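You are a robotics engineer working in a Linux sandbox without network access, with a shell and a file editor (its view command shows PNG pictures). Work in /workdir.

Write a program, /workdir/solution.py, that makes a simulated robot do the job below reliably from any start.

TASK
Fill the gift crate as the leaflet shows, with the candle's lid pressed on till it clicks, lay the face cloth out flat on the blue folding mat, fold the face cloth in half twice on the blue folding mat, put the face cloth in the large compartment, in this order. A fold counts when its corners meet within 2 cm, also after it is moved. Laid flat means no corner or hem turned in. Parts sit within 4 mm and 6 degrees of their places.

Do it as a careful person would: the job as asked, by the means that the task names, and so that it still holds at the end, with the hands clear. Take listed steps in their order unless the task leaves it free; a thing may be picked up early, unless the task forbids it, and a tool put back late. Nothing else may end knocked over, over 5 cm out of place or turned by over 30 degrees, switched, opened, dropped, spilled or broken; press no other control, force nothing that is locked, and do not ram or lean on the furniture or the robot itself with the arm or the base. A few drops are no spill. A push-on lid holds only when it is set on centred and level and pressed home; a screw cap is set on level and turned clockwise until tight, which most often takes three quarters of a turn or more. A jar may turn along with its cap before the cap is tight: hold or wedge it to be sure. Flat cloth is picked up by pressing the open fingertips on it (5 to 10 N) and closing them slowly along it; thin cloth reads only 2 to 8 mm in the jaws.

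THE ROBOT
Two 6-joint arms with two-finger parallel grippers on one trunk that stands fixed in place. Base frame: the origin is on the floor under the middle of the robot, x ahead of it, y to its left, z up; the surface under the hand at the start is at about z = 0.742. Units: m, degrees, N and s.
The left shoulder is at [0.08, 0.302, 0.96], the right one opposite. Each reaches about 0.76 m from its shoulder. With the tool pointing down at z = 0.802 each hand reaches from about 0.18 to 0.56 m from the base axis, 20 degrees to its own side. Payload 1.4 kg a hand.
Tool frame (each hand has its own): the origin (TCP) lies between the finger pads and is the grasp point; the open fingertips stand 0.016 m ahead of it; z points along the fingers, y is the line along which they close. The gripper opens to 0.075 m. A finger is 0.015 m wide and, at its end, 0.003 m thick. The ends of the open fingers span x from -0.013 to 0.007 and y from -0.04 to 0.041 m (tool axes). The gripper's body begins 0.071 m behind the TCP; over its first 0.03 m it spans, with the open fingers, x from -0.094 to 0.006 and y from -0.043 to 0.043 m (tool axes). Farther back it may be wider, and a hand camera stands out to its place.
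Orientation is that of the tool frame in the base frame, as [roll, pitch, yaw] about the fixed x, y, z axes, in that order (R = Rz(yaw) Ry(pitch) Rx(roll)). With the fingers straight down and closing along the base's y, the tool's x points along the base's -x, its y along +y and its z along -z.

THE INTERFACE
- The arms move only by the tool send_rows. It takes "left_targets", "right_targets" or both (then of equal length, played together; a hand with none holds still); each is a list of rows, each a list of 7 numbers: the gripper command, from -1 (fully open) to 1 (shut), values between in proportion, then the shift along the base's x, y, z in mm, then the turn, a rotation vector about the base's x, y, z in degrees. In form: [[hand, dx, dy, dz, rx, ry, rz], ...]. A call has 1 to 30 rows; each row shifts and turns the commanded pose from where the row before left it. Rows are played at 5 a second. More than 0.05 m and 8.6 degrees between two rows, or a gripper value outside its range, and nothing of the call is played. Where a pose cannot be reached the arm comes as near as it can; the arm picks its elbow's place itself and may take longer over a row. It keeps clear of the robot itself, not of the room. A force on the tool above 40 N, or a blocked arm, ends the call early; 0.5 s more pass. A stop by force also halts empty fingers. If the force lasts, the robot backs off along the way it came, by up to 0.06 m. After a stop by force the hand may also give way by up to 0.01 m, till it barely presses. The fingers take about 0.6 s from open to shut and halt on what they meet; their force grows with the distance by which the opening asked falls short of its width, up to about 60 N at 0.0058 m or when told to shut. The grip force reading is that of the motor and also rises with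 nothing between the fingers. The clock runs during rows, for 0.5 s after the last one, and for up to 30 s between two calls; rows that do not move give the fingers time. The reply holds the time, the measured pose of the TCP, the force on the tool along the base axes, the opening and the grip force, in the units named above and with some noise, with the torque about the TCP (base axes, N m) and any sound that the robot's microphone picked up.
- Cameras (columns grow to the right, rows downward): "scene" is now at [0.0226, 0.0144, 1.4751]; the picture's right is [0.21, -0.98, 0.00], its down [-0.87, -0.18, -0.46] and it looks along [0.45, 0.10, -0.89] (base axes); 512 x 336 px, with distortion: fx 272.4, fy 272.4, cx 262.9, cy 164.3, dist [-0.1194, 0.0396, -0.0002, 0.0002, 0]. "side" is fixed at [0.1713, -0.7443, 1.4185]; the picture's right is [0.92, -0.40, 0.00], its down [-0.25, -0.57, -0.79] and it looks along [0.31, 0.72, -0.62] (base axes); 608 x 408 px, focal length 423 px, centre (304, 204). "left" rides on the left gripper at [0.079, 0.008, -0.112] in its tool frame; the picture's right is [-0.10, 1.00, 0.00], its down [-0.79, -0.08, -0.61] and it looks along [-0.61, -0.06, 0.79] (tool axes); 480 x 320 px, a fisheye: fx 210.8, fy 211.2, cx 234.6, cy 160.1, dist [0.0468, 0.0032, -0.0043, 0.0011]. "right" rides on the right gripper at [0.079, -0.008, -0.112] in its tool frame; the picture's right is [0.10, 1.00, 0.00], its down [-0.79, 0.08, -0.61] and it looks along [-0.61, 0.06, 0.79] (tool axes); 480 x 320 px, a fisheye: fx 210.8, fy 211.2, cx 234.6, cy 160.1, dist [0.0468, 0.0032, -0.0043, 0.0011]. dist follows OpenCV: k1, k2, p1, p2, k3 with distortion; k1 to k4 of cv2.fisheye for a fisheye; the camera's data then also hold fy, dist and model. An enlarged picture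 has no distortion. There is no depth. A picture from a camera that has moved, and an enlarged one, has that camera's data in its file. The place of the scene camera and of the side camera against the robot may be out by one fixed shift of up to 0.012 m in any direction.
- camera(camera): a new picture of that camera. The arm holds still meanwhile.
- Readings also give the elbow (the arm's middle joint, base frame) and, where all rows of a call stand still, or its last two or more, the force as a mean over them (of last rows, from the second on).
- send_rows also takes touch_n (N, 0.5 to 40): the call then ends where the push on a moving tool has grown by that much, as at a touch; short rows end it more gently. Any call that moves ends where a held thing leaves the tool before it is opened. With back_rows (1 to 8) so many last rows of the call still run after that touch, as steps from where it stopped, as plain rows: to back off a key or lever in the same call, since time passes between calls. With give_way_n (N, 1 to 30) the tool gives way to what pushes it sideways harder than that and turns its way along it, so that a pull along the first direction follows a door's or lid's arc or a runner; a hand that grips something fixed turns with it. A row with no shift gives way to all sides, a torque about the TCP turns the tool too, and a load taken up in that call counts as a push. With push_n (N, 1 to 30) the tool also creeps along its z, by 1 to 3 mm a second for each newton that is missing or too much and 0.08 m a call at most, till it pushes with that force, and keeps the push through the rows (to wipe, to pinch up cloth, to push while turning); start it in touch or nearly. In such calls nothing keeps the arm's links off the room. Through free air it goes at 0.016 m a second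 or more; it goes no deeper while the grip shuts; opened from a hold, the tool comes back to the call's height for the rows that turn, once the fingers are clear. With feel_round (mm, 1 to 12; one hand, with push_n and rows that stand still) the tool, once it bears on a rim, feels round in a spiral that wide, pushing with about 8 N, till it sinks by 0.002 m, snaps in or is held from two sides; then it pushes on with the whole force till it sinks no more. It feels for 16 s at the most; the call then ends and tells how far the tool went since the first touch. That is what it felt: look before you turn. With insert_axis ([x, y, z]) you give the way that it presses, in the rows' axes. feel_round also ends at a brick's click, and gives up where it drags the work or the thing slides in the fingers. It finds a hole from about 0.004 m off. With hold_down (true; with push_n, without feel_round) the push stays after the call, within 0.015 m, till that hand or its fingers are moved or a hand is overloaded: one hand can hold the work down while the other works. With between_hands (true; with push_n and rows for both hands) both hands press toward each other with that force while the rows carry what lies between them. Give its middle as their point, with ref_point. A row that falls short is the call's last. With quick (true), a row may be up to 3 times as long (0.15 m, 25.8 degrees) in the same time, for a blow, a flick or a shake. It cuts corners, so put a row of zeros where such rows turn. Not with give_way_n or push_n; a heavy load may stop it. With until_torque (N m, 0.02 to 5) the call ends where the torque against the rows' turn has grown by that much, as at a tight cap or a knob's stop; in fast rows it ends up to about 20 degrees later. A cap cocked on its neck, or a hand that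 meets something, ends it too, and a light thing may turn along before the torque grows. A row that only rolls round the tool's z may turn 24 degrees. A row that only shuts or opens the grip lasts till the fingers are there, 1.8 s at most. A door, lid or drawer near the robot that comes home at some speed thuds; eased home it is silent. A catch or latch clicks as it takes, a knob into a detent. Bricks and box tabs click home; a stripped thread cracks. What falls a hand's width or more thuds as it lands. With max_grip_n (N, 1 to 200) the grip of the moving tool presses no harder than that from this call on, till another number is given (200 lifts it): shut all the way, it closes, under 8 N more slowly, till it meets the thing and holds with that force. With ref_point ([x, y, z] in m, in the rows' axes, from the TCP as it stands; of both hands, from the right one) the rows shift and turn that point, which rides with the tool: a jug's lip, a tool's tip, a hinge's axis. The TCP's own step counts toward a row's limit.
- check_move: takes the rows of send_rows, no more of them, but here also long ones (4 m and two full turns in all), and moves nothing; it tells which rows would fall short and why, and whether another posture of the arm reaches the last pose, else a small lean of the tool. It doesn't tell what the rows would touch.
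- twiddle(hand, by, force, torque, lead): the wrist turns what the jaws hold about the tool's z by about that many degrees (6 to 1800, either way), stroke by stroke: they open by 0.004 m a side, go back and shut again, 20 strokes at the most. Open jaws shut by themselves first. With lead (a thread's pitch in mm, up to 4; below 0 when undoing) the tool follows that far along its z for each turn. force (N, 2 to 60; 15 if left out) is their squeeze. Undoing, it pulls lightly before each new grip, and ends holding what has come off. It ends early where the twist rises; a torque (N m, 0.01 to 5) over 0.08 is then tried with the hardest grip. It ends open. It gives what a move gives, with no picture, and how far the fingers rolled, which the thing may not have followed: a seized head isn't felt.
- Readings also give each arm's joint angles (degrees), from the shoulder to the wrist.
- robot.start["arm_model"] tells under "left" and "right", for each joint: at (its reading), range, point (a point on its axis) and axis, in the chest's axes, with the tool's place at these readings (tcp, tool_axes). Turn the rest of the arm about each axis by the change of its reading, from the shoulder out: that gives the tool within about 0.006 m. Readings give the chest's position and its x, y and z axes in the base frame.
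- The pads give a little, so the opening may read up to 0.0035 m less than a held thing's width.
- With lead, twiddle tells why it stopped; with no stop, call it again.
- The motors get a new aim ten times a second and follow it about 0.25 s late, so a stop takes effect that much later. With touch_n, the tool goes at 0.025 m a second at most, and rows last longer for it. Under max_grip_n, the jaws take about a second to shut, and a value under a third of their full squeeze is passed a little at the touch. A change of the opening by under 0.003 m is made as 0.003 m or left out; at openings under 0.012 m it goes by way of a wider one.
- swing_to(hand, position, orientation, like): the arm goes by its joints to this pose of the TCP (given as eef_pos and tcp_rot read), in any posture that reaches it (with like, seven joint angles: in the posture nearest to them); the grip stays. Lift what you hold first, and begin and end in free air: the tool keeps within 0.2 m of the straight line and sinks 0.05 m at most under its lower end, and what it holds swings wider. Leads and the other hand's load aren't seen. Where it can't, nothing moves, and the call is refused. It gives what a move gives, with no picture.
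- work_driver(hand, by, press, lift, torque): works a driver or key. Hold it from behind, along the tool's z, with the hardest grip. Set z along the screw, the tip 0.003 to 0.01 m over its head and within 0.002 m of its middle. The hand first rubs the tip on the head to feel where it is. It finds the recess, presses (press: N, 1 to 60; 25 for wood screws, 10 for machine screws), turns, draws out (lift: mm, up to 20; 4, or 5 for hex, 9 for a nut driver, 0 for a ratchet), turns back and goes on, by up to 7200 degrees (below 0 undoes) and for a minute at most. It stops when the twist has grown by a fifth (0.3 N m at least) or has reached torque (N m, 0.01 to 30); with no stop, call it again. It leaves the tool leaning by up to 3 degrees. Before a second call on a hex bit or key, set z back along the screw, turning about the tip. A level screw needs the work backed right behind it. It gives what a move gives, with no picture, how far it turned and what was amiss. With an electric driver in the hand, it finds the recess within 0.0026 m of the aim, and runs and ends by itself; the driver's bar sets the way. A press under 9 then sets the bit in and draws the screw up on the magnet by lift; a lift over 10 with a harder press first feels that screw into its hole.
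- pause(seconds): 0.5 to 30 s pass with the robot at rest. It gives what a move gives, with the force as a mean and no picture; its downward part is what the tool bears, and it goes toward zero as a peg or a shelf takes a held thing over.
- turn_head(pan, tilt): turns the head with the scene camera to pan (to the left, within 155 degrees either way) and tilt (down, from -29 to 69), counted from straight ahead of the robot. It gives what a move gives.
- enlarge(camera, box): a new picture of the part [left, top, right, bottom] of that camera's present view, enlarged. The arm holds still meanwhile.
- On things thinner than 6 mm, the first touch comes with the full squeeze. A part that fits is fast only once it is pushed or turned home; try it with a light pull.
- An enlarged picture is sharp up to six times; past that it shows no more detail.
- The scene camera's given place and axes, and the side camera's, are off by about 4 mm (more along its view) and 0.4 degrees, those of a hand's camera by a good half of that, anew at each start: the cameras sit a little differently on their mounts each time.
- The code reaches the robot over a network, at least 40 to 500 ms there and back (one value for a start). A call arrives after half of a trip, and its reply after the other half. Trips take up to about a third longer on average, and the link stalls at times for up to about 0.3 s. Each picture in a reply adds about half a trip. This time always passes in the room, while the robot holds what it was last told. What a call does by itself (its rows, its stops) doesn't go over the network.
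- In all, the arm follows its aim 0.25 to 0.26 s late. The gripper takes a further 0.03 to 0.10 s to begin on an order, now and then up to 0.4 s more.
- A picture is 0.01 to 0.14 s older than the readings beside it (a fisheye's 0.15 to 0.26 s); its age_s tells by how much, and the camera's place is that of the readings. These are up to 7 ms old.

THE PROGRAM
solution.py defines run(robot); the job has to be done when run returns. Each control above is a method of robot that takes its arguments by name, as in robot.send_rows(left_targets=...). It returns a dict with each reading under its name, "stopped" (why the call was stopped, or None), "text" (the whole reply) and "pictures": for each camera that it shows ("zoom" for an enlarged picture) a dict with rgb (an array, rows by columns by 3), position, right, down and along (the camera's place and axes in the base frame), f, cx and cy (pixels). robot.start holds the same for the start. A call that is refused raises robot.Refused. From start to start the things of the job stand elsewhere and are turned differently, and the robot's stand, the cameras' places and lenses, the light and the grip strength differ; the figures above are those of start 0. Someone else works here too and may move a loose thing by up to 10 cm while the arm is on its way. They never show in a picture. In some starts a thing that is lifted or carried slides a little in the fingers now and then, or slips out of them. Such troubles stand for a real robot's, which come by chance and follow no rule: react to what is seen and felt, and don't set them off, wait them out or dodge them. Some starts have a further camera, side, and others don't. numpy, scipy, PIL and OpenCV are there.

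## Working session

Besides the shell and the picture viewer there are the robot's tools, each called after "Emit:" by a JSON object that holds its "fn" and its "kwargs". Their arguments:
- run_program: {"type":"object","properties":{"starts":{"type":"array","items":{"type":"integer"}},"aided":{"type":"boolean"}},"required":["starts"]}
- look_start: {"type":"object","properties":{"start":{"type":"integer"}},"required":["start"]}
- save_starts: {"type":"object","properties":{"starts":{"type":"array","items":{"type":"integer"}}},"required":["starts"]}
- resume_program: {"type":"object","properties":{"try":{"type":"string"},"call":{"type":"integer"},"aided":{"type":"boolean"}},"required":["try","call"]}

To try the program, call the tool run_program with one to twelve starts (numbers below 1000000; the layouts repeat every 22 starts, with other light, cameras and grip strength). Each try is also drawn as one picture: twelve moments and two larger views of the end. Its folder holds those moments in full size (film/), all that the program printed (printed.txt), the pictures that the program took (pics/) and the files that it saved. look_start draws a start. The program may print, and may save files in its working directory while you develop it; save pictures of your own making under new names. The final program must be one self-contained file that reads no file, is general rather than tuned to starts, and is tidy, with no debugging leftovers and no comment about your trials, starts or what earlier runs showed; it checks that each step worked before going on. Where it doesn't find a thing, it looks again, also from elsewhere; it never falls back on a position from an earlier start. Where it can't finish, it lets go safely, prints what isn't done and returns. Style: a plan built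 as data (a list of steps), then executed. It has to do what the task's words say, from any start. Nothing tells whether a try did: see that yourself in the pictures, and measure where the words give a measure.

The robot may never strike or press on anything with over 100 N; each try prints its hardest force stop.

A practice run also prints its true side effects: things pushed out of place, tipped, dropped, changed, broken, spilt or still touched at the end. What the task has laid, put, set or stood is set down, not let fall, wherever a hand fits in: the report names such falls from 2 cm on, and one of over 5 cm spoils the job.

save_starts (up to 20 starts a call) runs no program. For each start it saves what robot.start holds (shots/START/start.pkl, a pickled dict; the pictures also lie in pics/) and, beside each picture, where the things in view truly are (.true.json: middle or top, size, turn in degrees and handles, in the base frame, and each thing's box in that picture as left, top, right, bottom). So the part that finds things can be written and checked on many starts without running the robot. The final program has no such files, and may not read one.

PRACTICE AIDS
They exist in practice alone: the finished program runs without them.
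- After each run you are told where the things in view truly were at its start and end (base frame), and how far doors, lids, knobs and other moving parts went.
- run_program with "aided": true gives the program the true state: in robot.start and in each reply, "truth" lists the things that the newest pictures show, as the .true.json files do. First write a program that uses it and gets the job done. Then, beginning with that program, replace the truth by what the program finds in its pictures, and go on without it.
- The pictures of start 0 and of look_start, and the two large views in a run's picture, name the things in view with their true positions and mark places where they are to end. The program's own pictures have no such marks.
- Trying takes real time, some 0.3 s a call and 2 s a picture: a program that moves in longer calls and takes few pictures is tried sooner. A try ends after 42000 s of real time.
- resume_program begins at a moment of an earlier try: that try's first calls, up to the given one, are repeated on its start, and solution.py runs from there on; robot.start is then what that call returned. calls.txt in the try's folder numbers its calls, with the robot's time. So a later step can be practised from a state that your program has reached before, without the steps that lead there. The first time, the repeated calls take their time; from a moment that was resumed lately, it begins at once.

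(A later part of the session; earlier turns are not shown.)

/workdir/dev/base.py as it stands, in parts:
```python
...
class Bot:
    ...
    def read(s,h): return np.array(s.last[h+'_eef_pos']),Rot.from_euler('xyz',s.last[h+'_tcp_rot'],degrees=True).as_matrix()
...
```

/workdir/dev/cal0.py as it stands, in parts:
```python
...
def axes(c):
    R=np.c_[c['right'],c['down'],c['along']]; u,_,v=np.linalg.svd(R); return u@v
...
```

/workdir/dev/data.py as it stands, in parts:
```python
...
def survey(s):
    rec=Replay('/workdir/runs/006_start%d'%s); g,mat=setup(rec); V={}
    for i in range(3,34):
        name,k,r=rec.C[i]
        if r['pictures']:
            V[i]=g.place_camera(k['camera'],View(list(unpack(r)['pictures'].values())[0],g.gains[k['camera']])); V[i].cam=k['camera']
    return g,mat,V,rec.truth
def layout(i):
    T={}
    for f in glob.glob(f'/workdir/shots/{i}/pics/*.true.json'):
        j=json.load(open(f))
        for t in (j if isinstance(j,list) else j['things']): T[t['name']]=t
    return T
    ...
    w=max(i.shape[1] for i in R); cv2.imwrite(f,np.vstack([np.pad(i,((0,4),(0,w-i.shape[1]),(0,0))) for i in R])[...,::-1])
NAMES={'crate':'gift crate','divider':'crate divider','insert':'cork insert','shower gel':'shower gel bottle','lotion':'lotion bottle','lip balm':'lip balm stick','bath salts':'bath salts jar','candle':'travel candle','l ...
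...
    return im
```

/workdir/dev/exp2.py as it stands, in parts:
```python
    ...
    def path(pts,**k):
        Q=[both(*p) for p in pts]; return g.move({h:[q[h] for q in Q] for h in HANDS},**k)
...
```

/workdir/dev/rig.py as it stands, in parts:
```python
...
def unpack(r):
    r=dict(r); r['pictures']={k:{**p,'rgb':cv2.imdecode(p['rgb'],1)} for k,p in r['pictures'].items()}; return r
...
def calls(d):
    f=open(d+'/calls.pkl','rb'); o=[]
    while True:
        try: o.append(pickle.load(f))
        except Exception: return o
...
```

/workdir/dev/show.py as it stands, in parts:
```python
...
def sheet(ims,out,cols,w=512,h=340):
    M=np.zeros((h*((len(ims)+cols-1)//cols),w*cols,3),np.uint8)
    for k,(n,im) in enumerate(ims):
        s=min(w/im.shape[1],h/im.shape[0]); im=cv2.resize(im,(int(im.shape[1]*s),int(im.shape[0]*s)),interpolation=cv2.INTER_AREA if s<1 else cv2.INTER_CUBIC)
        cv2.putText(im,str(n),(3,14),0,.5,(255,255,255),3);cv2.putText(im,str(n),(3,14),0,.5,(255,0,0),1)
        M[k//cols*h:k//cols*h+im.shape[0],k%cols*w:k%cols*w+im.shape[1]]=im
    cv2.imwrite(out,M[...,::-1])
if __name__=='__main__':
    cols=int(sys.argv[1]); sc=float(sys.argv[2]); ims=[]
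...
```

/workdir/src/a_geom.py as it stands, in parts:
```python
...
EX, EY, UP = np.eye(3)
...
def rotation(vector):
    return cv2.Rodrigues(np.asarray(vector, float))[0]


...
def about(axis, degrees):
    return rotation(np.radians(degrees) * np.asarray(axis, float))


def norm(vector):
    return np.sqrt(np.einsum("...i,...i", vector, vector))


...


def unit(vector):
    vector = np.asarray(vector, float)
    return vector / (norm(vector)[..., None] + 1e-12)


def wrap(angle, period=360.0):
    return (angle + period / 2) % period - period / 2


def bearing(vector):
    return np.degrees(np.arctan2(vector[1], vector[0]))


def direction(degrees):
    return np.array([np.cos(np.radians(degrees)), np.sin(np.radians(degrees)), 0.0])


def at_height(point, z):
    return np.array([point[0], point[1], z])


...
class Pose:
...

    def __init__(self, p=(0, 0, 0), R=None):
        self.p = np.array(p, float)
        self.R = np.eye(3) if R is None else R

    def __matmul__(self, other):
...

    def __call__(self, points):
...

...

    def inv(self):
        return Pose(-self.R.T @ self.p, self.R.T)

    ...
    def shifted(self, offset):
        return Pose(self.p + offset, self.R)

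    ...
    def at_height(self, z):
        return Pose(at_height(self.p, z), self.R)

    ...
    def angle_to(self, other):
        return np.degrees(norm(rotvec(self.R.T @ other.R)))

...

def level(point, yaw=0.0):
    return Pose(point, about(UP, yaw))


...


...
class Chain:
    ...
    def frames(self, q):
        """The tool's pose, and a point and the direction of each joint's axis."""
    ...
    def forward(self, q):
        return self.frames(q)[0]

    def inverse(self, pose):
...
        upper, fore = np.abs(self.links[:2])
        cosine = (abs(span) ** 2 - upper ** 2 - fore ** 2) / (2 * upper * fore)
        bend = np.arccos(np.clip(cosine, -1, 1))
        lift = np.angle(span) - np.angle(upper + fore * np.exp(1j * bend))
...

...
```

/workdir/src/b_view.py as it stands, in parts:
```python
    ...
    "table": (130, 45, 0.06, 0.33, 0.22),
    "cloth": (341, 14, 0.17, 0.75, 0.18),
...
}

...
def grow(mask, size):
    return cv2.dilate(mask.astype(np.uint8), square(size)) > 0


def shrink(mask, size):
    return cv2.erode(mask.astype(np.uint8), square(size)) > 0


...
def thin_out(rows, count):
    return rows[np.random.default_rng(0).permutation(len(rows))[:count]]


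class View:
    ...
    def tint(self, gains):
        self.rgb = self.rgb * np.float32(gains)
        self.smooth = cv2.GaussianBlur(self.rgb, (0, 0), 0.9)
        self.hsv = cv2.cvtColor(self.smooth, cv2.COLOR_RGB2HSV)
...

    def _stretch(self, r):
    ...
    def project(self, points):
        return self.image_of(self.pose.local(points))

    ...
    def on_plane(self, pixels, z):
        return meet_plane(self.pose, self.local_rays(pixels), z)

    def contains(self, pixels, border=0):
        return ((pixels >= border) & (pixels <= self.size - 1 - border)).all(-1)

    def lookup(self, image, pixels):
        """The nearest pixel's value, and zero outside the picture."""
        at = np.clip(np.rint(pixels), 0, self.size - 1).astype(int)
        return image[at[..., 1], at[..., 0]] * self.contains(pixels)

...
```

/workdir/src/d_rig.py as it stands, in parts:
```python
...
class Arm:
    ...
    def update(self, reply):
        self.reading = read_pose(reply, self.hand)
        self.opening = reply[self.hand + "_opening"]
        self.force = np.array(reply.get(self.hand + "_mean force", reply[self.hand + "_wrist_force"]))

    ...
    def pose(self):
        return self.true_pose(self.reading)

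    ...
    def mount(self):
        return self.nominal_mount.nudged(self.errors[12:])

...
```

View /workdir/view/a.png

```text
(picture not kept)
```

```bash
cd /workdir
python3 - <<'E'
s=open('src/a_geom.py').read()
s=s.replace('''    """A rigid placement. pose @ pose chains two of them, pose(points) places points."""''','''    """A rigid placement, or an array of them. pose @ pose chains two, pose(points) places points."""''')
s=s.replace('''        return Pose(self.R @ other.p + self.p, self.R @ other.R)

    def __call__(self, points):
        return np.asarray(points, float) @ self.R.T + self.p
''','''        return Pose((self.R @ other.p[..., None])[..., 0] + self.p, self.R @ other.R)

    def __call__(self, points):
        return np.asarray(points, float) @ self.R.swapaxes(-1, -2) + (self.p[:, None] if self.p.ndim > 1 else self.p)

    def __getitem__(self, index):
        return Pose(self.p[index], self.R[index])
''')
s=s.replace('''def level(point, yaw=0.0):
    return Pose(point, about(UP, yaw))
''','''def level(point, yaw=0.0):
    return Pose(point, about(UP, yaw))


def stack(poses):
    return Pose([pose.p for pose in poses], np.array([pose.R for pose in poses]))
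''')
s=s[:s.index('    def jacobian')]+'''    def inverse(self, pose):
        """Joint values for the poses, and the least margin in degrees to a limit or a straight elbow."""
        wrist = pose.R @ self.wrist + pose.p - self.base
        out = unit(wrist * (1, 1, 0))
        side, plane, first_plane = np.cross(UP, out), UP + 1j * out, UP + 1j * self.out
        x, y, z = np.moveaxis(pose.R, -1, 0)
        x0, y0, z0 = self.tool.R.T
        pitch = np.angle(dot(z, plane) / (z0 @ first_plane))
        span = dot(wrist, plane) - self.shoulder - self.links[2] * np.exp(1j * pitch)
        upper, fore = np.abs(self.links[:2])
        cosine = (abs(span) ** 2 - upper ** 2 - fore ** 2) / (2 * upper * fore)
        bend = np.arccos(np.clip(cosine, -1, 1))
        lift = np.angle(span) - np.angle(upper + fore * np.exp(1j * bend))
        shoulder = lift - np.angle(self.links[0])
        elbow = lift + bend - np.angle(self.links[1]) - shoulder
        hinge0 = self.axes[4]
        hinge = (np.conj((hinge0 @ first_plane) * np.exp(1j * pitch))[..., None] * plane).real
        q = np.stack([np.arctan2(out @ self.side, out @ self.out) * self.axes[0, 2],
                      shoulder, elbow, pitch - shoulder - elbow,
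                      (np.arcsin(np.clip(dot(z, side), -1, 1)) - np.arcsin(z0 @ self.side))
                      * np.sign(np.cross(hinge0, z0) @ self.side),
                      np.angle((hinge0 @ (x0 + 1j * y0)) / dot(hinge, x + 1j * y)) * np.sign(self.axes[5] @ z0)], -1)
        return q, np.minimum(self.margin(q), np.degrees(bend / 2 - 10 * np.maximum(cosine - 1, 0)) - 4)

    def margin(self, q):
        return np.degrees(np.minimum(q - self.limits[:, 0], self.limits[:, 1] - q).min(-1))
'''
s=s.replace('''def unit(vector):''','''def dot(a, b):
    return (a * b).sum(-1)


def unit(vector):''')
s=s.replace("    return np.linalg.norm(vector, axis=-1)","    return np.sqrt(np.einsum(\"...i,...i\", vector, vector))")
open('src/a_geom.py','w').write(s)
s=open('src/b_view.py').read()
s=s.replace('''    "cloth": (341, 14, 0.17, 0.75, 0.18),
''','''    "cloth": (341, 14, 0.17, 0.75, 0.18),
    "wood": (33, 12, 0.20, 0.75, 0.20),
    "cork": (27, 11, 0.36, 0.80, 0.12),
    "white": (0, 181, -1.0, 0.20, 0.30),
    "blue": (214, 14, 0.52, 1.00, 0.25),
    "green": (121, 20, 0.32, 0.90, 0.18),
    "orange": (22, 10, 0.58, 1.00, 0.25),
    "purple": (268, 20, 0.27, 0.90, 0.15),
    "gold": (52, 16, 0.40, 1.00, 0.15),
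''')
open('src/b_view.py','w').write(s)
E
cat > src/c_parts.py <<'E'


# ---------------------------------------------------------------- the parts

@dataclass
class Solid:
    """A box or an upright cylinder in its part's frame."""
    centre: np.ndarray
    half: np.ndarray
    round: bool

    def distance(self, points):
        off = np.abs(points - self.centre)
        off = np.stack([norm(off[..., :2]), off[..., 2]], -1) - self.half[1:] if self.round else off - self.half
        return norm(np.maximum(off, 0)) + np.minimum(off.max(-1), 0)

    def blocks(self, points, ends):
        """Whether the lines from the points to their ends pass through it."""
        start, step, half = points - self.centre, ends - points + 1e-12, self.half - 0.0004
        enter, leave = np.sort([(-half - start) / step, (half - start) / step], 0)
        if self.round:
            speed = norm(step[:, :2])
            nearest = -dot(start[:, :2], step[:, :2]) / speed ** 2
            miss = norm(start[:, :2] + nearest[:, None] * step[:, :2])
            within = np.sqrt(np.maximum(half[0] ** 2 - miss ** 2, 0)) / speed
            enter[:, 0], leave[:, 0] = nearest - within, nearest + within
        return np.maximum(enter.max(1), 0) < np.minimum(leave.min(1), 1)

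    def rim(self, end, spacing, ease=0.0):
        """Points round its top (end = 1) or bottom (end = -1), each with the edge's direction."""
        if self.round:
            angle = np.linspace(0, 2 * np.pi, int(2 * np.pi * self.half[0] / spacing) + 4, endpoint=False)
            out = np.c_[np.cos(angle), np.sin(angle), 0 * angle]
            return np.c_[self.centre + (out + end * UP) * (self.half - ease), np.cross(UP, out)]
        return np.concatenate([self.line((sign * out + end * UP) * self.half, along, spacing)
                               for out, along in ((EX, EY), (EY, EX)) for sign in (-1, 1)])

    def line(self, middle, along, spacing):
        count = int(2 * (self.half @ along) / spacing) + 3
        shares = (np.arange(count)[:, None] + 0.5) * 2 / count - 1
        return np.c_[self.centre + middle + shares * along * self.half, np.tile(along, (count, 1))]

    def sides(self, eye, spacing):
        """Points on its upright edges, or on the outline of its round wall as the eye sees it."""
        if self.round:
            toward = at_height(eye - self.centre, 0)
            angle = np.degrees(np.arccos(min(self.half[0] / norm(toward), 1)))
            middles = [direction(bearing(toward) + sign * angle) for sign in (-1, 1)]
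        else:
            middles = [a * EX + b * EY for a in (-1, 1) for b in (-1, 1)]
        return np.concatenate([self.line(middle * self.half, UP, spacing) for middle in middles])


def box(x, y, z, is_round=False):
    """A solid from its spans in millimetres; a single number is a half width."""
    low, high = np.transpose([span if np.ndim(span) else (-span, span) for span in (x, y, z)]) / 1000
    return Solid((low + high) / 2, np.abs(high - low) / 2, is_round)


def cylinder(radius, z, x=0.0):
    return box((x - radius, x + radius), radius, z, True)


@dataclass(eq=False)
class Part:
    """A rigid thing. Its frame stands at the middle of its foot.

    `drawn` are the solids whose edges show in pictures, `rims` those of which only the top edge shows.
    """
    name: str
    colour: str
    solids: list
    drawn: list = None
    rims: list = ()
    holes: list = ()
    pose: Pose = None
    seated: bool = False

    def __post_init__(self):
        self.drawn = self.drawn or self.solids
        self.round = self.solids[0].round
        self.half = np.max([solid.centre + solid.half for solid in self.solids], 0) * (1, 1, 0.5)
        self.height = 2 * self.half[2]
        self.middle = UP * self.half[2]
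        self.hull = np.concatenate([solid.rim(end, 0.008) for solid in self.drawn for end in (-1, 1)])[:, :3]

    def distance(self, points):
        local = self.pose.local(points)
        return np.max([np.min([solid.distance(local) for solid in self.solids], 0)]
                      + [-hole.distance(local) for hole in self.holes], 0)

    def blocks(self, pose, points, ends):
        points, ends = pose.local(points), pose.local(ends)
        return np.any([solid.blocks(points, ends) for solid in self.solids], 0)

    def edges(self, pose, eye, others=()):
        """Points on the edges that the eye sees, and their directions."""
        spacing = norm(self.half) / 30
        ease = 0.0003 * self.round
        outline = np.concatenate([solid.rim(end, spacing, ease) for solid in self.drawn for end in (-1, 1)]
                                 + [solid.sides(pose.local(eye), spacing) for solid in self.drawn])
        if self.round:
            points = pose(outline[:, :3])
            outline = outline[~self.blocks(pose, points, 2 * points - eye)]
        edges = np.concatenate([outline] + [solid.rim(1, spacing) for solid in self.rims])
        points = pose(edges[:, :3])
        hidden = self.blocks(pose, points, eye)
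        for other in others:
            hidden |= other.blocks(other.pose, points, eye)
        return points[~hidden], edges[~hidden, 3:] @ pose.R.T


# for each item: its hole's place along the insert, and the hole's radius, in millimetres
HOLES = {"shower gel": (-74.2, 14.8), "lotion": (-38.6, 14.8), "lip balm": (-8.0, 9.8),
         "bath salts": (25.6, 17.8), "candle": (69.2, 19.8)}


def make_parts():
    bottle = [cylinder(14, (0, 60)), cylinder(9.3, (68, 82))]
    shoulder = [cylinder(13.9, (50, 64)), cylinder(11.5, (60, 69))]
    candle = [cylinder(19, (0, 36))]
    walls = [solid for s in (-1, 1) for solid in (
        box((s * 131, s * 137), 102, (0, 46)), box(137, (s * 96, s * 102), (0, 46)),
        box((58.5, 73.5), (s * 91, s * 97), (0, 46)))]
    return {part.name: part for part in (
        Part("crate", "wood", walls + [box(137, 102, (0, 5))], [box(137, 102, (0, 46))], [box(131, 96, (5, 46))]),
        Part("divider", "white", [box(95, 3, (0, 52))]),
        Part("insert", "cork", [box(94.5, 26, (0, 26))],
             rims=[cylinder(radius, (6, 26), x) for x, radius in HOLES.values()],
             holes=[cylinder(radius, (6, 60), x) for x, radius in HOLES.values()]),
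        Part("shower gel", "blue", bottle + shoulder, bottle),
        Part("lotion", "green", bottle + shoulder, bottle),
        Part("lip balm", "orange", [cylinder(9, (0, 68))]),
        Part("bath salts", "purple", [cylinder(17, (0, 62))]),
        Part("candle", "gold", candle + [cylinder(17.6, (30, 44))], candle, [cylinder(16.4, (40, 44))]),
        Part("lid", "gold", [cylinder(19.6, (0, 12.7))]))}


# ---------------------------------------------------------------- finding parts in pictures

@dataclass
class Sighting:
    """A fitted pose, its covariance, and the share of the part's visible edges that bear it out."""
    pose: Pose
    doubt: np.ndarray
    quality: float


def doubt(across, height, lean, yaw):
    """Covariance of a shift in millimetres and a turn in degrees about a part's middle, in the room's axes."""
    return np.diag(np.r_[np.array([across, across, height]) / 1000, np.radians([lean, lean, yaw])] ** 2 + 1e-12)


def displaced(part, pose, twist):
    middle, turn = pose(part.middle), rotation(twist[3:])
    return Pose(turn @ (pose.p - middle) + middle + twist[:3], turn @ pose.R)


def edge_profiles(view, part, pose, others, spread):
    """Searches across each visible edge of the part.

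    Gives how a twist moves the edges, in pixels, and for every offset searched the way to the nearest edge seen.
    """
    points, along = part.edges(pose, view.pose.p, others)
    pixels = view.project(points)
    keep = view.contains(pixels, 4) & ~view.lookup(view.fingers, pixels)
    points, along, pixels = points[keep], along[keep], pixels[keep]
    if len(points) < 20:
        return None, None
    tangent = unit(view.project(points + 1e-4 * along) - pixels)
    normal = tangent[:, ::-1] * (1, -1)
    per_shift = np.stack([dot(view.project(points + 1e-5 * e) - pixels, normal) / 1e-5 for e in np.eye(3)], 1)
    slope = np.c_[per_shift, np.cross(points - pose(part.middle), per_shift)]
    reach = int(min(3 * norm(slope @ spread).max(), 90)) + 5
    offsets = np.arange(-reach - 1, reach + 2)
    grid = (pixels[:, None] + offsets[:, None] * normal[:, None]).astype(np.float32)
    right, down = (cv2.remap(image, grid[..., 0], grid[..., 1], cv2.INTER_LINEAR) for image in view.gradients)
    strength, sideways = (norm(right * d[:, :1, None] + down * d[:, 1:, None]) for d in (normal, tangent))
    before, here, after = strength[:, :-2], strength[:, 1:-1], strength[:, 2:]
    peak = ((here > before) & (here >= after) & (here > view.grain) & (here > 2 * sideways[:, 1:-1])
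            & (here > 0.45 * ndimage.maximum_filter1d(here, 9)))
    places = offsets[1:-1] + (after - before) / (2 * np.maximum(2 * here - before - after, 1e-9))
    below = np.maximum.accumulate(np.where(peak, places, -1e3), 1) - offsets[1:-1]
    above = np.minimum.accumulate(np.where(peak, places, 1e3)[:, ::-1], 1)[:, ::-1] - offsets[1:-1]
    return slope, np.where(np.abs(below) < np.abs(above), below, above)


def best_twist(slope, gaps, spread):
    """Random search, coarse to fine, for the twist that brings most edges onto edges in the picture."""
    random = np.random.default_rng(0)
    rows = thin_out(np.arange(len(gaps)), 140)
    moves, reach, misses = (slope @ spread)[rows], gaps.shape[1] // 2, np.abs(gaps)
    best = np.zeros((1, 6))
    for size in (1.2, 0.5, 0.25, 0.12, 0.06):
        tries = np.r_[best, best[random.integers(len(best), size=900)] + size * random.normal(size=(900, 6))]
        at = np.clip(np.rint(tries @ moves.T).astype(int) + reach, 0, 2 * reach)
        tolerance = max(1.5, size * reach / 7)
        cost = np.minimum(misses[rows, at] / tolerance, 1).mean(1) + 0.004 * dot(tries, tries)
        best = tries[np.argsort(cost)[:15]]
    return spread @ best[0]


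def track(view, part, guess, uncertainty, others=()):
    """Fits the part's edges to the picture, starting from a guess with that covariance."""
    spread, twist = np.linalg.cholesky(uncertainty), np.zeros(6)
    others = [other for other in others if other is not part and other.pose is not None]
    for share, tolerance in ((1, 0), (0.3, 0), (0, 3.0), (0, 2.0), (0, 1.5), (0, 1.5)):
        slope, gaps = edge_profiles(view, part, displaced(part, guess, twist), others, spread * share)
        if slope is None:
            return Sighting(guess, uncertainty, 0.0)
        if share:
            twist = twist + best_twist(slope, gaps, spread * share)
            continue
        gap = gaps[:, gaps.shape[1] // 2]
        blur = np.maximum(1, 0.00025 * norm(slope[:, :3]))
        weighted = slope.T * np.maximum(1 - (gap / (1.5 * tolerance * blur)) ** 2, 0) ** 2 / (1.5 * blur) ** 2
        prior = np.linalg.inv(uncertainty)
        covariance = np.linalg.inv(weighted @ slope + prior)
        twist = twist + covariance @ (weighted @ gap - prior @ twist)
    return Sighting(displaced(part, guess, twist), covariance, (np.abs(gap) < 1.3 * blur).sum() / (len(gap) + 10))
E
python3 - <<'E'
s=open('/workdir/src/b_view.py').read()
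s=s.replace('''        self.hsv = cv2.cvtColor(self.smooth, cv2.COLOR_RGB2HSV)
''','''        self.hsv = cv2.cvtColor(self.smooth, cv2.COLOR_RGB2HSV)
        self.gradients = [cv2.Sobel(self.smooth, -1, dx, 1 - dx, scale=1 / 8) for dx in (1, 0)]
        self.grain = max(0.008, 3 * np.median(norm(self.gradients[0][::4, ::4])))
        dark = (self.hsv[..., 2] < 0.27) & (self.hsv[..., 1] * self.hsv[..., 2] < 0.05)
        self.fingers = grow(shrink(dark, 5), 11)
''')
open('/workdir/src/b_view.py','w').write(s)
s=open('/workdir/dev/data.py').read()
s=s[:s.index("if __name__")]
s+='''NAMES={'crate':'gift crate','divider':'crate divider','insert':'cork insert','shower gel':'shower gel bottle','lotion':'lotion bottle','lip balm':'lip balm stick','bath salts':'bath salts jar','candle':'travel candle','lid':'candle lid'}
def true_pose(T,n):
    t=T[NAMES[n]]; return level(at_height(t['centre'],t['foot_top_z'][0]),t['yaw']+90*(n=='crate'))
def overlay(v,part,pose,others=(),im=None):
    if im is None: im=(np.clip(v.rgb,0,1)*255).astype(np.uint8).copy()
    others=[o for o in others if o is not part and o.pose is not None]
    p,_=part.edges(pose,v.pose.p,others); u=v.project(p); u=u[v.contains(u,4)&~v.lookup(v.fingers,u)]
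    sl,gaps=edge_profiles(v,part,pose,others,np.zeros((6,6)))
    if sl is None: return im
    for (x,y),g in zip(u,gaps[:,gaps.shape[1]//2]): cv2.circle(im,(int(x*8+.5),int(y*8+.5)),6,(0,255,255) if abs(g)<1.3 else (255,0,0),-1,cv2.LINE_AA,3)
    return im
'''
open('/workdir/dev/data.py','w').write(s)
E
cat > /tmp/t.py <<'E'
import sys; sys.path.insert(0,'/workdir/dev')
from data import *
from show import sheet
ims=[]; rng=np.random.default_rng(1); R={}
for s in(2,6,15,20,18,4,12,7):
    g,mat,V,T=survey(s); P=make_parts()
    a=g.arms['right']; q=rng.normal(size=6)*.3; assert np.abs(a.chain.inverse(a.chain.forward(q))[0]-q).max()<2e-3
    for n,p in P.items(): p.pose=true_pose(T,n)
    for n,p in P.items():
        i=min(range(8,17),key=lambda i:norm(V[i].project(p.pose(p.middle))-V[i].size/2) if i in V and V[i].cam=='scene' else 1e9); v=V[i]
        guess=displaced(p,p.pose,np.r_[rng.normal(size=2)*.004,0,0,0,rng.normal()*.05*(not p.round)])
        t=time.time(); r=track(v,p,guess,doubt(5,0,0,4*(not p.round)),P.values()); t=time.time()-t
        R.setdefault(n,[]).append(np.r_[(r.pose.p-p.pose.p)[:2]*1000,wrap(r.pose.yaw-p.pose.yaw),r.quality,t])
        if s==20: ims.append((n,overlay(v,p,r.pose,P.values())))
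    for i,h in((19,'left'),(21,'right')):
        if s in(2,6,15) and h=='right':
            v=V[i]; im=(np.clip(v.rgb*1.3,0,1)*255).astype(np.uint8).copy(); tool=v.pose@g.arms[h].mount.inv()
            for sg in(-1,1):
                u=v.project(tool(np.array([[7,37.5,-10],[7,37.5,14.5],[7,40.5,14.5],[7,43,0],[7,45.5,-10]])*[1,sg,1]/1000)); cv2.polylines(im,[np.int32(u)],False,(255,0,0))
            ims.append((h,im))
for n,r in R.items(): r=np.array(r); print(n,'max err',np.abs(r[:,:3]).max(0).round(1),'q',r[:,3].round(2),'t',r[:,4].mean().round(3))
sheet(ims,'/workdir/view/a.png',4,480,340)
E
python3 /tmp/t.py
```

```text
crate max err [0.2 0.5 0. ] q [0.94 0.92 0.91 0.9  0.95 0.91 0.94 0.92] t 0.045
divider max err [0.5 1.2 0.5] q [0.76 0.78 0.78 0.77 0.78 0.76 0.78 0.72] t 0.032
insert max err [0.5 0.8 0.5] q [0.95 0.96 0.96 0.93 0.95 0.95 0.95 0.95] t 0.041
shower gel max err [0.7 0.8 0. ] q [0.82 0.84 0.8  0.79 0.8  0.78 0.77 0.75] t 0.029
lotion max err [0.7 0.7 0. ] q [0.75 0.76 0.69 0.69 0.72 0.69 0.67 0.69] t 0.03
lip balm max err [0.8 0.7 0. ] q [0.78 0.84 0.85 0.86 0.86 0.82 0.84 0.89] t 0.026
bath salts max err [0.6 0.5 0. ] q [0.85 0.8  0.82 0.78 0.86 0.81 0.82 0.8 ] t 0.028
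candle max err [0.9 1.  0. ] q [0.83 0.84 0.8  0.8  0.86 0.8  0.79 0.81] t 0.033
lid max err [0.5 0.6 0. ] q [0.88 0.89 0.77 0.83 0.87 0.89 0.89 0.79] t 0.028
```

View /workdir/view/a.png

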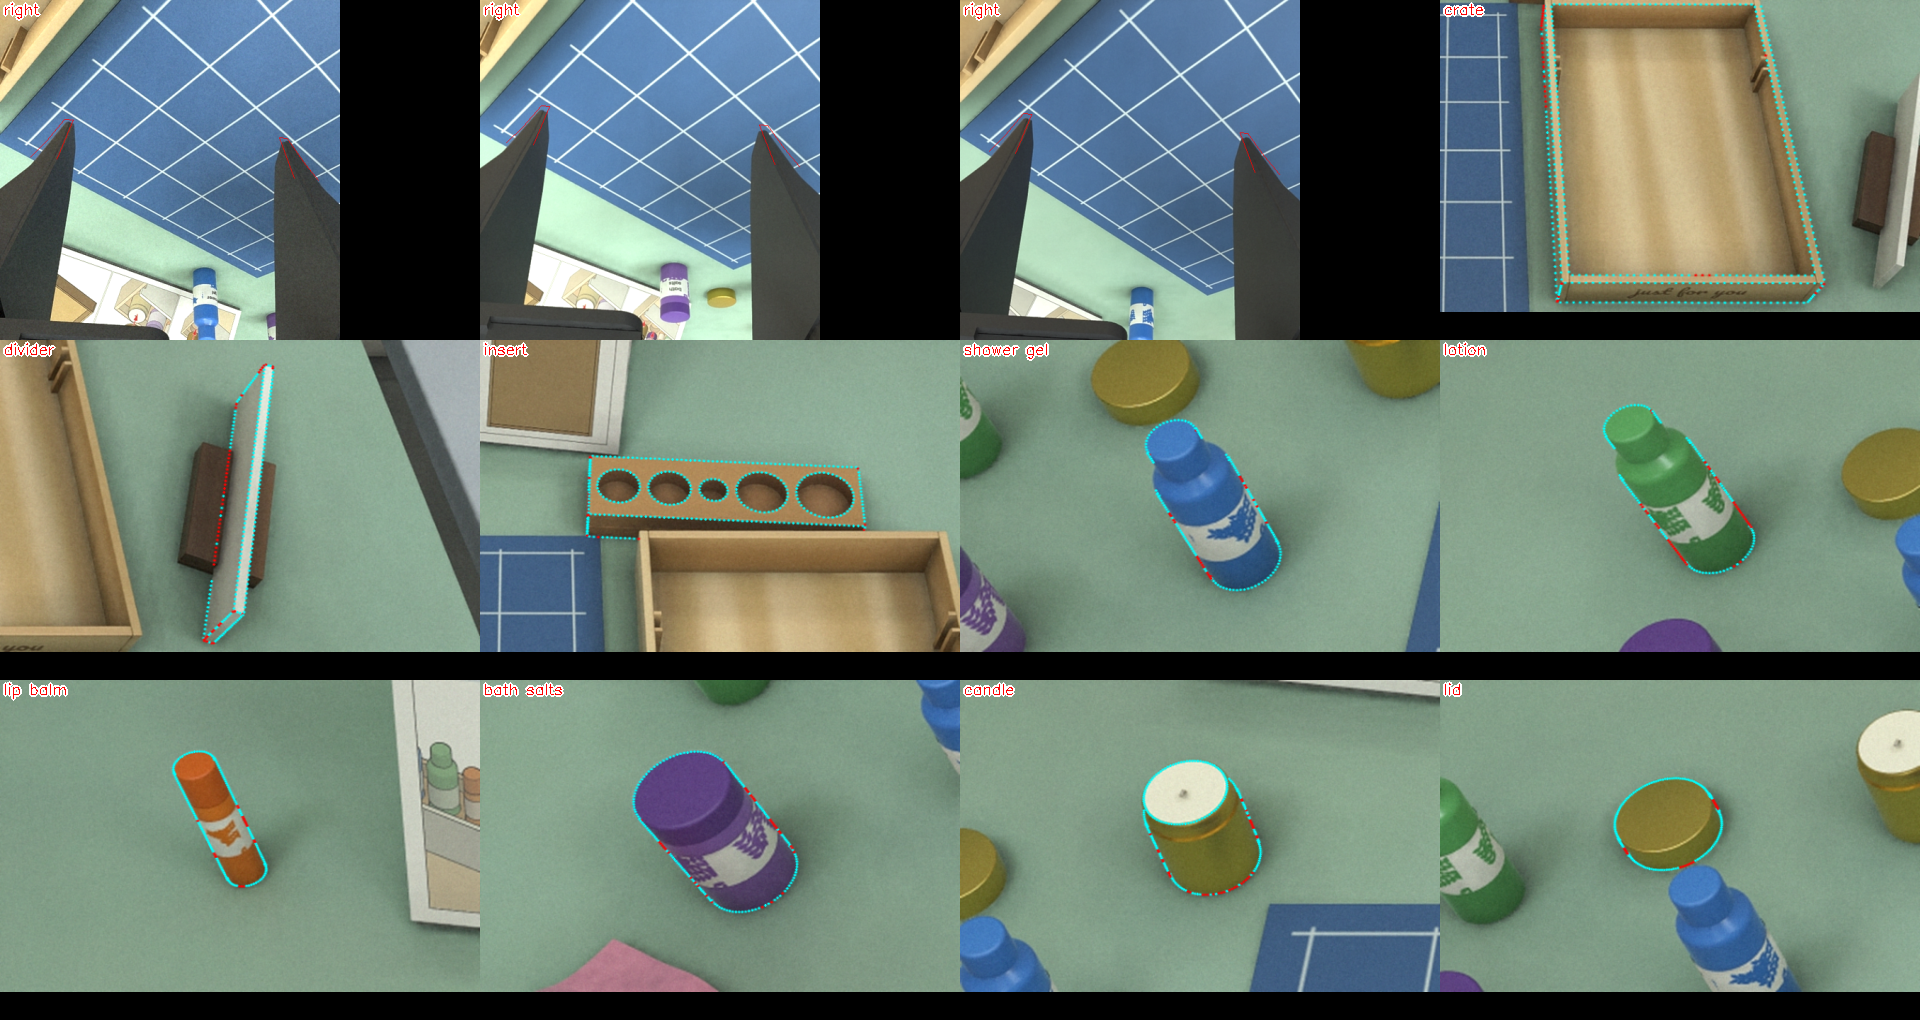

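```bash
cd /workdir; cat >> src/c_parts.py <<'E'


def silhouette(view, points):
    mask = np.zeros(view.rgb.shape[:2], np.uint8)
    return cv2.fillConvexPoly(mask, cv2.convexHull(np.rint(view.project(points)).astype(np.int32)), 1) > 0


def resting_poses(part, fallen):
    """The ways in which the part may rest on the table, with its middle over the origin."""
    if fallen:
        turns = [about(UP, yaw) @ about(EY, 90) for yaw in range(0, 360, 15)]
        return [Pose(UP * (TABLE_Z + part.half[0]) - turn @ part.middle, turn) for turn in turns]
    yaws = {"crate": range(-30, 31, 5), "divider": range(-90, 90, 6), "insert": range(-180, 180, 9)}
    return [level(UP * (TABLE_Z + HOLDER_FLOOR * (part.name == "divider")), yaw) for yaw in yaws.get(part.name, [0])]


def rough_poses(view, part, others, fallen):
    """Poses at which the part's outline fits a patch of its colour, best first."""
    mask = view.mask(part.colour) & ~view.mask("table")
    for other in others:
        if other is not part and other.pose is not None and not other.round:
            mask &= ~silhouette(view, other.pose(other.hull))
    count, labels, stats, centres = cv2.connectedComponentsWithStats(grow(mask, 5).astype(np.uint8))
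    found = []
    for blob in 1 + np.argsort(-stats[1:, 4])[:12]:
        for rest in resting_poses(part, fallen):
            middle = rest(part.middle)
            spot = view.on_plane(centres[blob], middle[2])
            outline = view.project(rest(part.hull) + spot - middle) - centres[blob]
            outline = cv2.convexHull(np.rint(outline).astype(np.int32))
            area, size = cv2.contourArea(outline), np.abs(outline).max() + 6
            if norm(spot[:2]) > 1.05 or area < 12 or stats[blob, 4] < 0.15 * area:
                break
            inside = cv2.fillConvexPoly(np.zeros((2 * size + 1,) * 2, np.uint8), outline + size, 1) > 0
            ring = grow(inside, 11) & ~inside
            kernel = (inside / inside.sum() - ring / ring.sum()).astype(np.float32)
            left, top, width, height = stats[blob, :4]
            window = np.pad(mask, size)[top:top + height + 2 * size, left:left + width + 2 * size]
            _, score, _, at = cv2.minMaxLoc(cv2.matchTemplate(window.astype(np.float32), kernel, cv2.TM_CCORR))
            if score > 0.2:
                found.append((score, rest.shifted(view.on_plane(np.add(at, (left, top)), middle[2]) - middle)))
    poses = []
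    for _, pose in sorted(found, key=lambda item: -item[0]):
        if all(norm(pose.p - other.p) > 0.02 or pose.angle_to(other) > 20 for other in poses):
            poses.append(pose)
    return poses[:4]


def spot(view, part, others, fallen=False):
    """The best sighting of the part anywhere in the picture, or None."""
    uncertainty = doubt(6, 1, 0, 0 if part.round and not fallen else 5)
    sightings = [track(view, part, pose, uncertainty, others) for pose in rough_poses(view, part, others, fallen)]
    return max(sightings, key=lambda sighting: sighting.quality, default=None)
E
sed -i 's/^# for each item: its hole/HOLDER_FLOOR = 0.005\n\n# for each item: its hole/' src/c_parts.py
cat > /tmp/t.py <<'E'
import sys; sys.path.insert(0,'/workdir/dev')
from data import *
for s in(2,6,15,20,18,4,12,7):
    g,mat,V,T=survey(s); P=make_parts(); t=time.time(); out=[]
    for n,p in P.items():
        tp=true_pose(T,n); L=[]
        for i in(5,6,7):
            for ro in rough_poses(V[i],p,P.values(),False):
                r=track(V[i],p,ro,doubt(6,1,0,0 if p.round else 5),P.values())
                ok=norm(r.pose.p-tp.p)<.005 and (p.round or abs(wrap(r.pose.yaw-tp.yaw))<3)
                L.append((r.quality,ok))
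        out.append('%s %.2f/%.2f'%(n[:4],max([q for q,o in L if o],default=0),max([q for q,o in L if not o],default=0))); p.pose=tp
    print(s,' '.join(out),round(time.time()-t,1))
E
python3 /tmp/t.py
```

```text
2 crat 0.87/0.49 divi 0.70/0.52 inse 0.91/0.60 show 0.80/0.35 loti 0.79/0.00 lip  0.80/0.00 bath 0.86/0.00 cand 0.93/0.38 lid 0.94/0.92 2.6
6 crat 0.88/0.65 divi 0.72/0.45 inse 0.94/0.63 show 0.85/0.00 loti 0.80/0.33 lip  0.80/0.00 bath 0.83/0.00 cand 0.90/0.40 lid 0.94/0.92 2.4
15 crat 0.84/0.61 divi 0.73/0.40 inse 0.92/0.52 show 0.82/0.29 loti 0.82/0.31 lip  0.80/0.45 bath 0.81/0.00 cand 0.85/0.38 lid 0.95/0.84 2.6
20 crat 0.79/0.34 divi 0.70/0.63 inse 0.90/0.54 show 0.81/0.00 loti 0.79/0.00 lip  0.80/0.51 bath 0.87/0.00 cand 0.87/0.41 lid 0.95/0.85 2.6
18 crat 0.83/0.46 divi 0.76/0.65 inse 0.92/0.53 show 0.83/0.00 loti 0.80/0.37 lip  0.80/0.00 bath 0.87/0.00 cand 0.87/0.41 lid 0.92/0.85 2.5
4 crat 0.81/0.64 divi 0.73/0.41 inse 0.90/0.59 show 0.80/0.32 loti 0.82/0.00 lip  0.82/0.00 bath 0.85/0.00 cand 0.89/0.41 lid 0.93/0.86 2.3
12 crat 0.90/0.62 divi 0.74/0.54 inse 0.92/0.62 show 0.80/0.00 loti 0.71/0.21 lip  0.77/0.00 bath 0.76/0.00 cand 0.91/0.45 lid 0.93/0.82 2.6
7 crat 0.88/0.64 divi 0.70/0.64 inse 0.91/0.59 show 0.83/0.34 loti 0.80/0.00 lip  0.82/0.00 bath 0.88/0.00 cand 0.89/0.42 lid 0.95/0.84 2.5
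```

```bash
cd /workdir; cat > /tmp/t.py <<'E'
import sys; sys.path.insert(0,'/workdir/dev')
from data import *
C=calls('runs/005_start3'); st=unpack(C[0][2]); a=Arm('right',st); at=np.delete(st['arm_model']['right']['at'],2)
for i,(name,k,r) in enumerate(C[1:75],1):
    for row in k.get('right_targets',[]): a.command=Pose(a.command.p+np.array(row[1:4])/1000,rotation(np.radians(row[4:]))@a.command.R)
    if 'right_eef_pos' in r and i>=41:
        a.update(r); qc=np.degrees(a.chain.inverse(a.command)[0]); j=np.delete(r['right_joint angles'],2)-at
        print(i,r['clock'],len(k.get('right_targets',[])),(qc-j).round(2),(np.degrees(a.chain.inverse(a.reading)[0])-j).round(1)[1:4],((a.reading.p-a.command.p)*1000).round(1),r['chest position'])
E
python3 /tmp/t.py
```

```text
41 55.9 0 [ 0.01  0.23 -0.2  -0.11  0.39  0.41] [-0.  0.  0.] [-1.2 -0.6  0.9] [0.0, 0.0001, 0.96]
42 56.9 1 [0.01 0.13 0.3  0.19 0.49 0.51] [-0.1  0.1 -0.1] [1.5 2.6 2.5] [0.0, 0.0001, 0.96]
43 57.9 1 [0.01 0.23 0.3  0.29 0.39 0.61] [ 0.   0.1 -0. ] [2.  2.6 2.6] [0.0, 0.0001, 0.96]
44 58.9 1 [ 0.11  0.43 -0.3   0.49  0.59  0.61] [ 0. -0. -0.] [1.2 1.2 2.1] [0.0, 0.0001, 0.96]
45 59.9 1 [0.21 0.23 0.1  0.39 0.59 0.61] [-0.1  0.1 -0. ] [2.3 1.7 2.3] [0.0, 0.0001, 0.96]
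46 61.0 1 [ 0.11  0.43 -0.2   0.59  0.59  0.51] [0. 0. 0.] [1.3 1.9 2.1] [0.0, 0.0001, 0.96]
47 62.0 1 [ 0.01 -0.07  0.4  -0.11 -0.01  0.11] [ 0.  -0.   0.1] [1.  1.  0.9] [0.0, 0.0001, 0.96]
48 63.1 1 [-0.09 -0.27  0.2  -0.41 -0.21 -0.19] [ 0. -0.  0.] [-1.2 -0.6 -1.3] [0.0, 0.0001, 0.96]
49 64.2 1 [-0.09 -0.57  0.4  -0.71 -0.41 -0.39] [-0.1  0.1 -0.1] [-1.4 -1.6 -2.5] [0.0, 0.0001, 0.96]
50 65.1 1 [-0.09 -0.57  0.2  -0.71 -0.31 -0.39] [ 0.1 -0.1  0.1] [-2.1 -2.7 -4.3] [0.0, 0.0001, 0.96]
51 66.1 1 [-0.09 -0.47  0.3  -0.71 -0.41 -0.39] [ 0.   0.  -0.1] [-1.6 -1.8 -2.8] [0.0, 0.0001, 0.96]
52 67.1 1 [-0.09 -0.17 -0.3  -0.21 -0.51 -0.39] [ 0.1 -0.1  0. ] [-2.  -2.4 -3.2] [0.0, 0.0001, 0.96]
53 68.2 1 [ 0.01 -0.47  0.1  -0.41 -0.31 -0.39] [ 0.  -0.1  0.1] [-1.3 -2.  -3.4] [0.0, 0.0001, 0.96]
54 69.1 1 [ 0.01 -0.57  0.2  -0.41 -0.31 -0.39] [ 0.  -0.1  0.1] [-0.9 -2.  -3.8] [0.0, 0.0001, 0.96]
55 70.1 1 [ 0.11  0.03 -0.2   0.19  0.19  0.21] [-0.   0.1 -0.1] [ 0.2 -1.1 -1. ] [0.0, 0.0001, 0.96]
56 71.3 1 [ 0.11  0.13 -0.    0.09  0.39  0.51] [-0. -0. -0.] [0.6 0.8 1.2] [0.0, 0.0001, 0.96]
57 72.3 1 [0.01 0.13 0.3  0.09 0.49 0.41] [-0.  -0.   0.1] [1.  2.2 2.4] [0.0, 0.0001, 0.96]
58 73.3 1 [0.01 0.33 0.2  0.29 0.39 0.41] [-0.   0.1  0. ] [1.5 2.7 3.3] [0.0, 0.0001, 0.96]
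59 74.5 2 [ 0.02  0.81 -1.17  2.86 -0.3  -0.39] [ 0. -0. -0.] [ 6.5  5.3 -0. ] [0.0, 0.0001, 0.96]
60 76.2 5 [ 0.02  0.15  0.45 -0.69 -0.2  -0.29] [-0.   0.1 -0.1] [ 0.3 -0.2  2.7] [0.0, 0.0001, 0.96]
61 77.6 3 [ 0.02  0.11  0.47 -0.68 -0.2  -0.19] [0. 0. 0.] [ 0.5 -0.6  2.6] [0.0, 0.0001, 0.96]
62 79.1 3 [ 0.02  0.1   0.27 -0.57 -0.2  -0.19] [-0.1  0.1 -0. ] [ 0.2 -0.9  2.5] [0.0, 0.0001, 0.96]
63 80.5 3 [ 0.02  0.1   0.44 -0.64 -0.2  -0.29] [-0.   0.1 -0.1] [ 0.7 -0.4  2.5] [0.0, 0.0001, 0.96]
64 81.9 3 [ 0.02  0.32  0.4  -0.81 -0.2  -0.19] [ 0.1 -0.1  0. ] [ 0.6 -0.8  3.7] [0.0, 0.0001, 0.96]
65 83.3 3 [ 0.02  0.64  0.54 -1.37 -0.2  -0.19] [ 0.1 -0.1  0. ] [ 0.3 -1.   7. ] [-0.0001, 0.0001, 0.96]
66 84.7 3 [ 0.02  0.97  0.59 -1.96 -0.2  -0.19] [-0.  -0.1  0.1] [-0.  -1.3 11.3] [-0.0002, 0.0001, 0.96]
67 86.1 3 [ 0.02  1.33  0.91 -2.83 -0.2  -0.19] [-0.1  0.1 -0.1] [-0.1 -1.7 15.3] [-0.0002, 0.0001, 0.96]
68 87.5 3 [ 0.02  0.54  0.64 -1.47 -0.2  -0.19] [-0.   0.1 -0.1] [-0.1 -0.7  7.1] [-0.0001, 0.0001, 0.96]
69 88.9 3 [ 0.12 -0.2   0.16 -0.06 -0.1  -0.19] [ 0.  -0.1  0.2] [ 0.6 -0.8 -0.5] [0.0, 0.0001, 0.96]
70 90.2 3 [ 0.02 -0.57  0.26  0.11 -0.1  -0.19] [0. 0. 0.] [ 0.2 -0.6 -3.7] [0.0, 0.0001, 0.96]
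71 92.0 5 [ 0.   -0.54  0.33 -2.89 -0.24 -0.29] [-0.   0.1 -0.1] [-6.8 -7.8 -7.2] [0.0, 0.0001, 0.96]
72 93.8 5 [ 0.    0.3  -0.02 -0.46 -0.24 -0.29] [-0.   0.  -0.1] [-0.1 -1.2  1.4] [0.0, 0.0001, 0.96]
73 95.2 3 [ 0.    0.48  0.03 -0.6  -0.24 -0.29] [-0.   0.1 -0. ] [ 0.  -1.1  2.4] [0.0, 0.0001, 0.96]
74 96.7 3 [ 0.    0.35 -0.08 -0.46 -0.24 -0.29] [-0. -0. -0.] [-0.5 -0.6  1.8] [0.0, 0.0001, 0.96]
```

```bash
cd /workdir
cat > /tmp/t.py <<'E'
import sys; sys.path.insert(0,'/workdir/dev')
from data import *
C=calls('runs/005_start3'); st=unpack(C[0][2]); a=Arm('right',st)
for i,(name,k,r) in enumerate(C[1:82],1):
    for row in k.get('right_targets',[]): a.command=Pose(a.command.p+np.array(row[1:4])/1000,rotation(np.radians(row[4:]))@a.command.R)
    if 'right_eef_pos' in r and i in(63,64,65,66,67,74,75,76,77,78):
        a.update(r); q=a.chain.inverse(a.reading)[0]; qc=a.chain.inverse(a.command)[0]; P,pts,ax=a.chain.frames(q)
        tau=np.cross(ax,P.p-pts)@a.force+ax@np.array(r['right_wrist_torque'])
        print(i,a.force.round(1),np.degrees(qc-q).round(2),(-tau).round(2))
E
python3 /tmp/t.py
```

```text
63 [-1.5 -1.   1.2] [ 0.03  0.12  0.36 -0.55 -0.25 -0.28] [-0.14  0.15 -0.35 -0.48  0.03 -0.04]
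64 [-1.1 -0.5  3.8] [ 0.06  0.21  0.46 -0.83 -0.24 -0.24] [-0.2   1.38  0.36 -0.43  0.07 -0.02]
65 [-1.7 -1.8  8.3] [ 0.05  0.53  0.61 -1.4  -0.23 -0.16] [ 0.11  3.04  0.79 -0.97 -0.02 -0.04]
66 [-0.4 -0.5 15.2] [ 0.05  0.99  0.72 -2.08 -0.23 -0.16] [ 0.1   6.36  2.76 -0.77 -0.   -0.07]
67 [ 0.1  0.  21.4] [ 0.09  1.42  0.82 -2.71 -0.23 -0.22] [ 0.06  9.17  4.21 -0.86 -0.   -0.04]
74 [-0.3  0.   1.3] [-0.04  0.39 -0.06 -0.44 -0.22 -0.29] [-0.08  0.42  0.17 -0.    0.01 -0.02]
75 [ 0.  -0.1  1.3] [-0.01  0.37 -0.01 -0.47 -0.2  -0.26] [ 0.11  0.47  0.24  0.05 -0.04 -0.05]
76 [-3.2 -2.6 10.4] [ 0.04  0.73 -0.02 -0.91 -0.16 -0.22] [-0.16  3.5   0.99  0.07  0.11 -0.05]
77 [-7.  -6.6 21.2] [ 0.01  1.26  0.05 -1.62 -0.18 -0.25] [-0.1   7.    1.61 -0.03  0.07 -0.03]
78 [-11.  -10.8  32.3] [ 0.03  1.74  0.01 -2.25 -0.16 -0.24] [-0.04 10.49  2.09 -0.18  0.08 -0.02]
```

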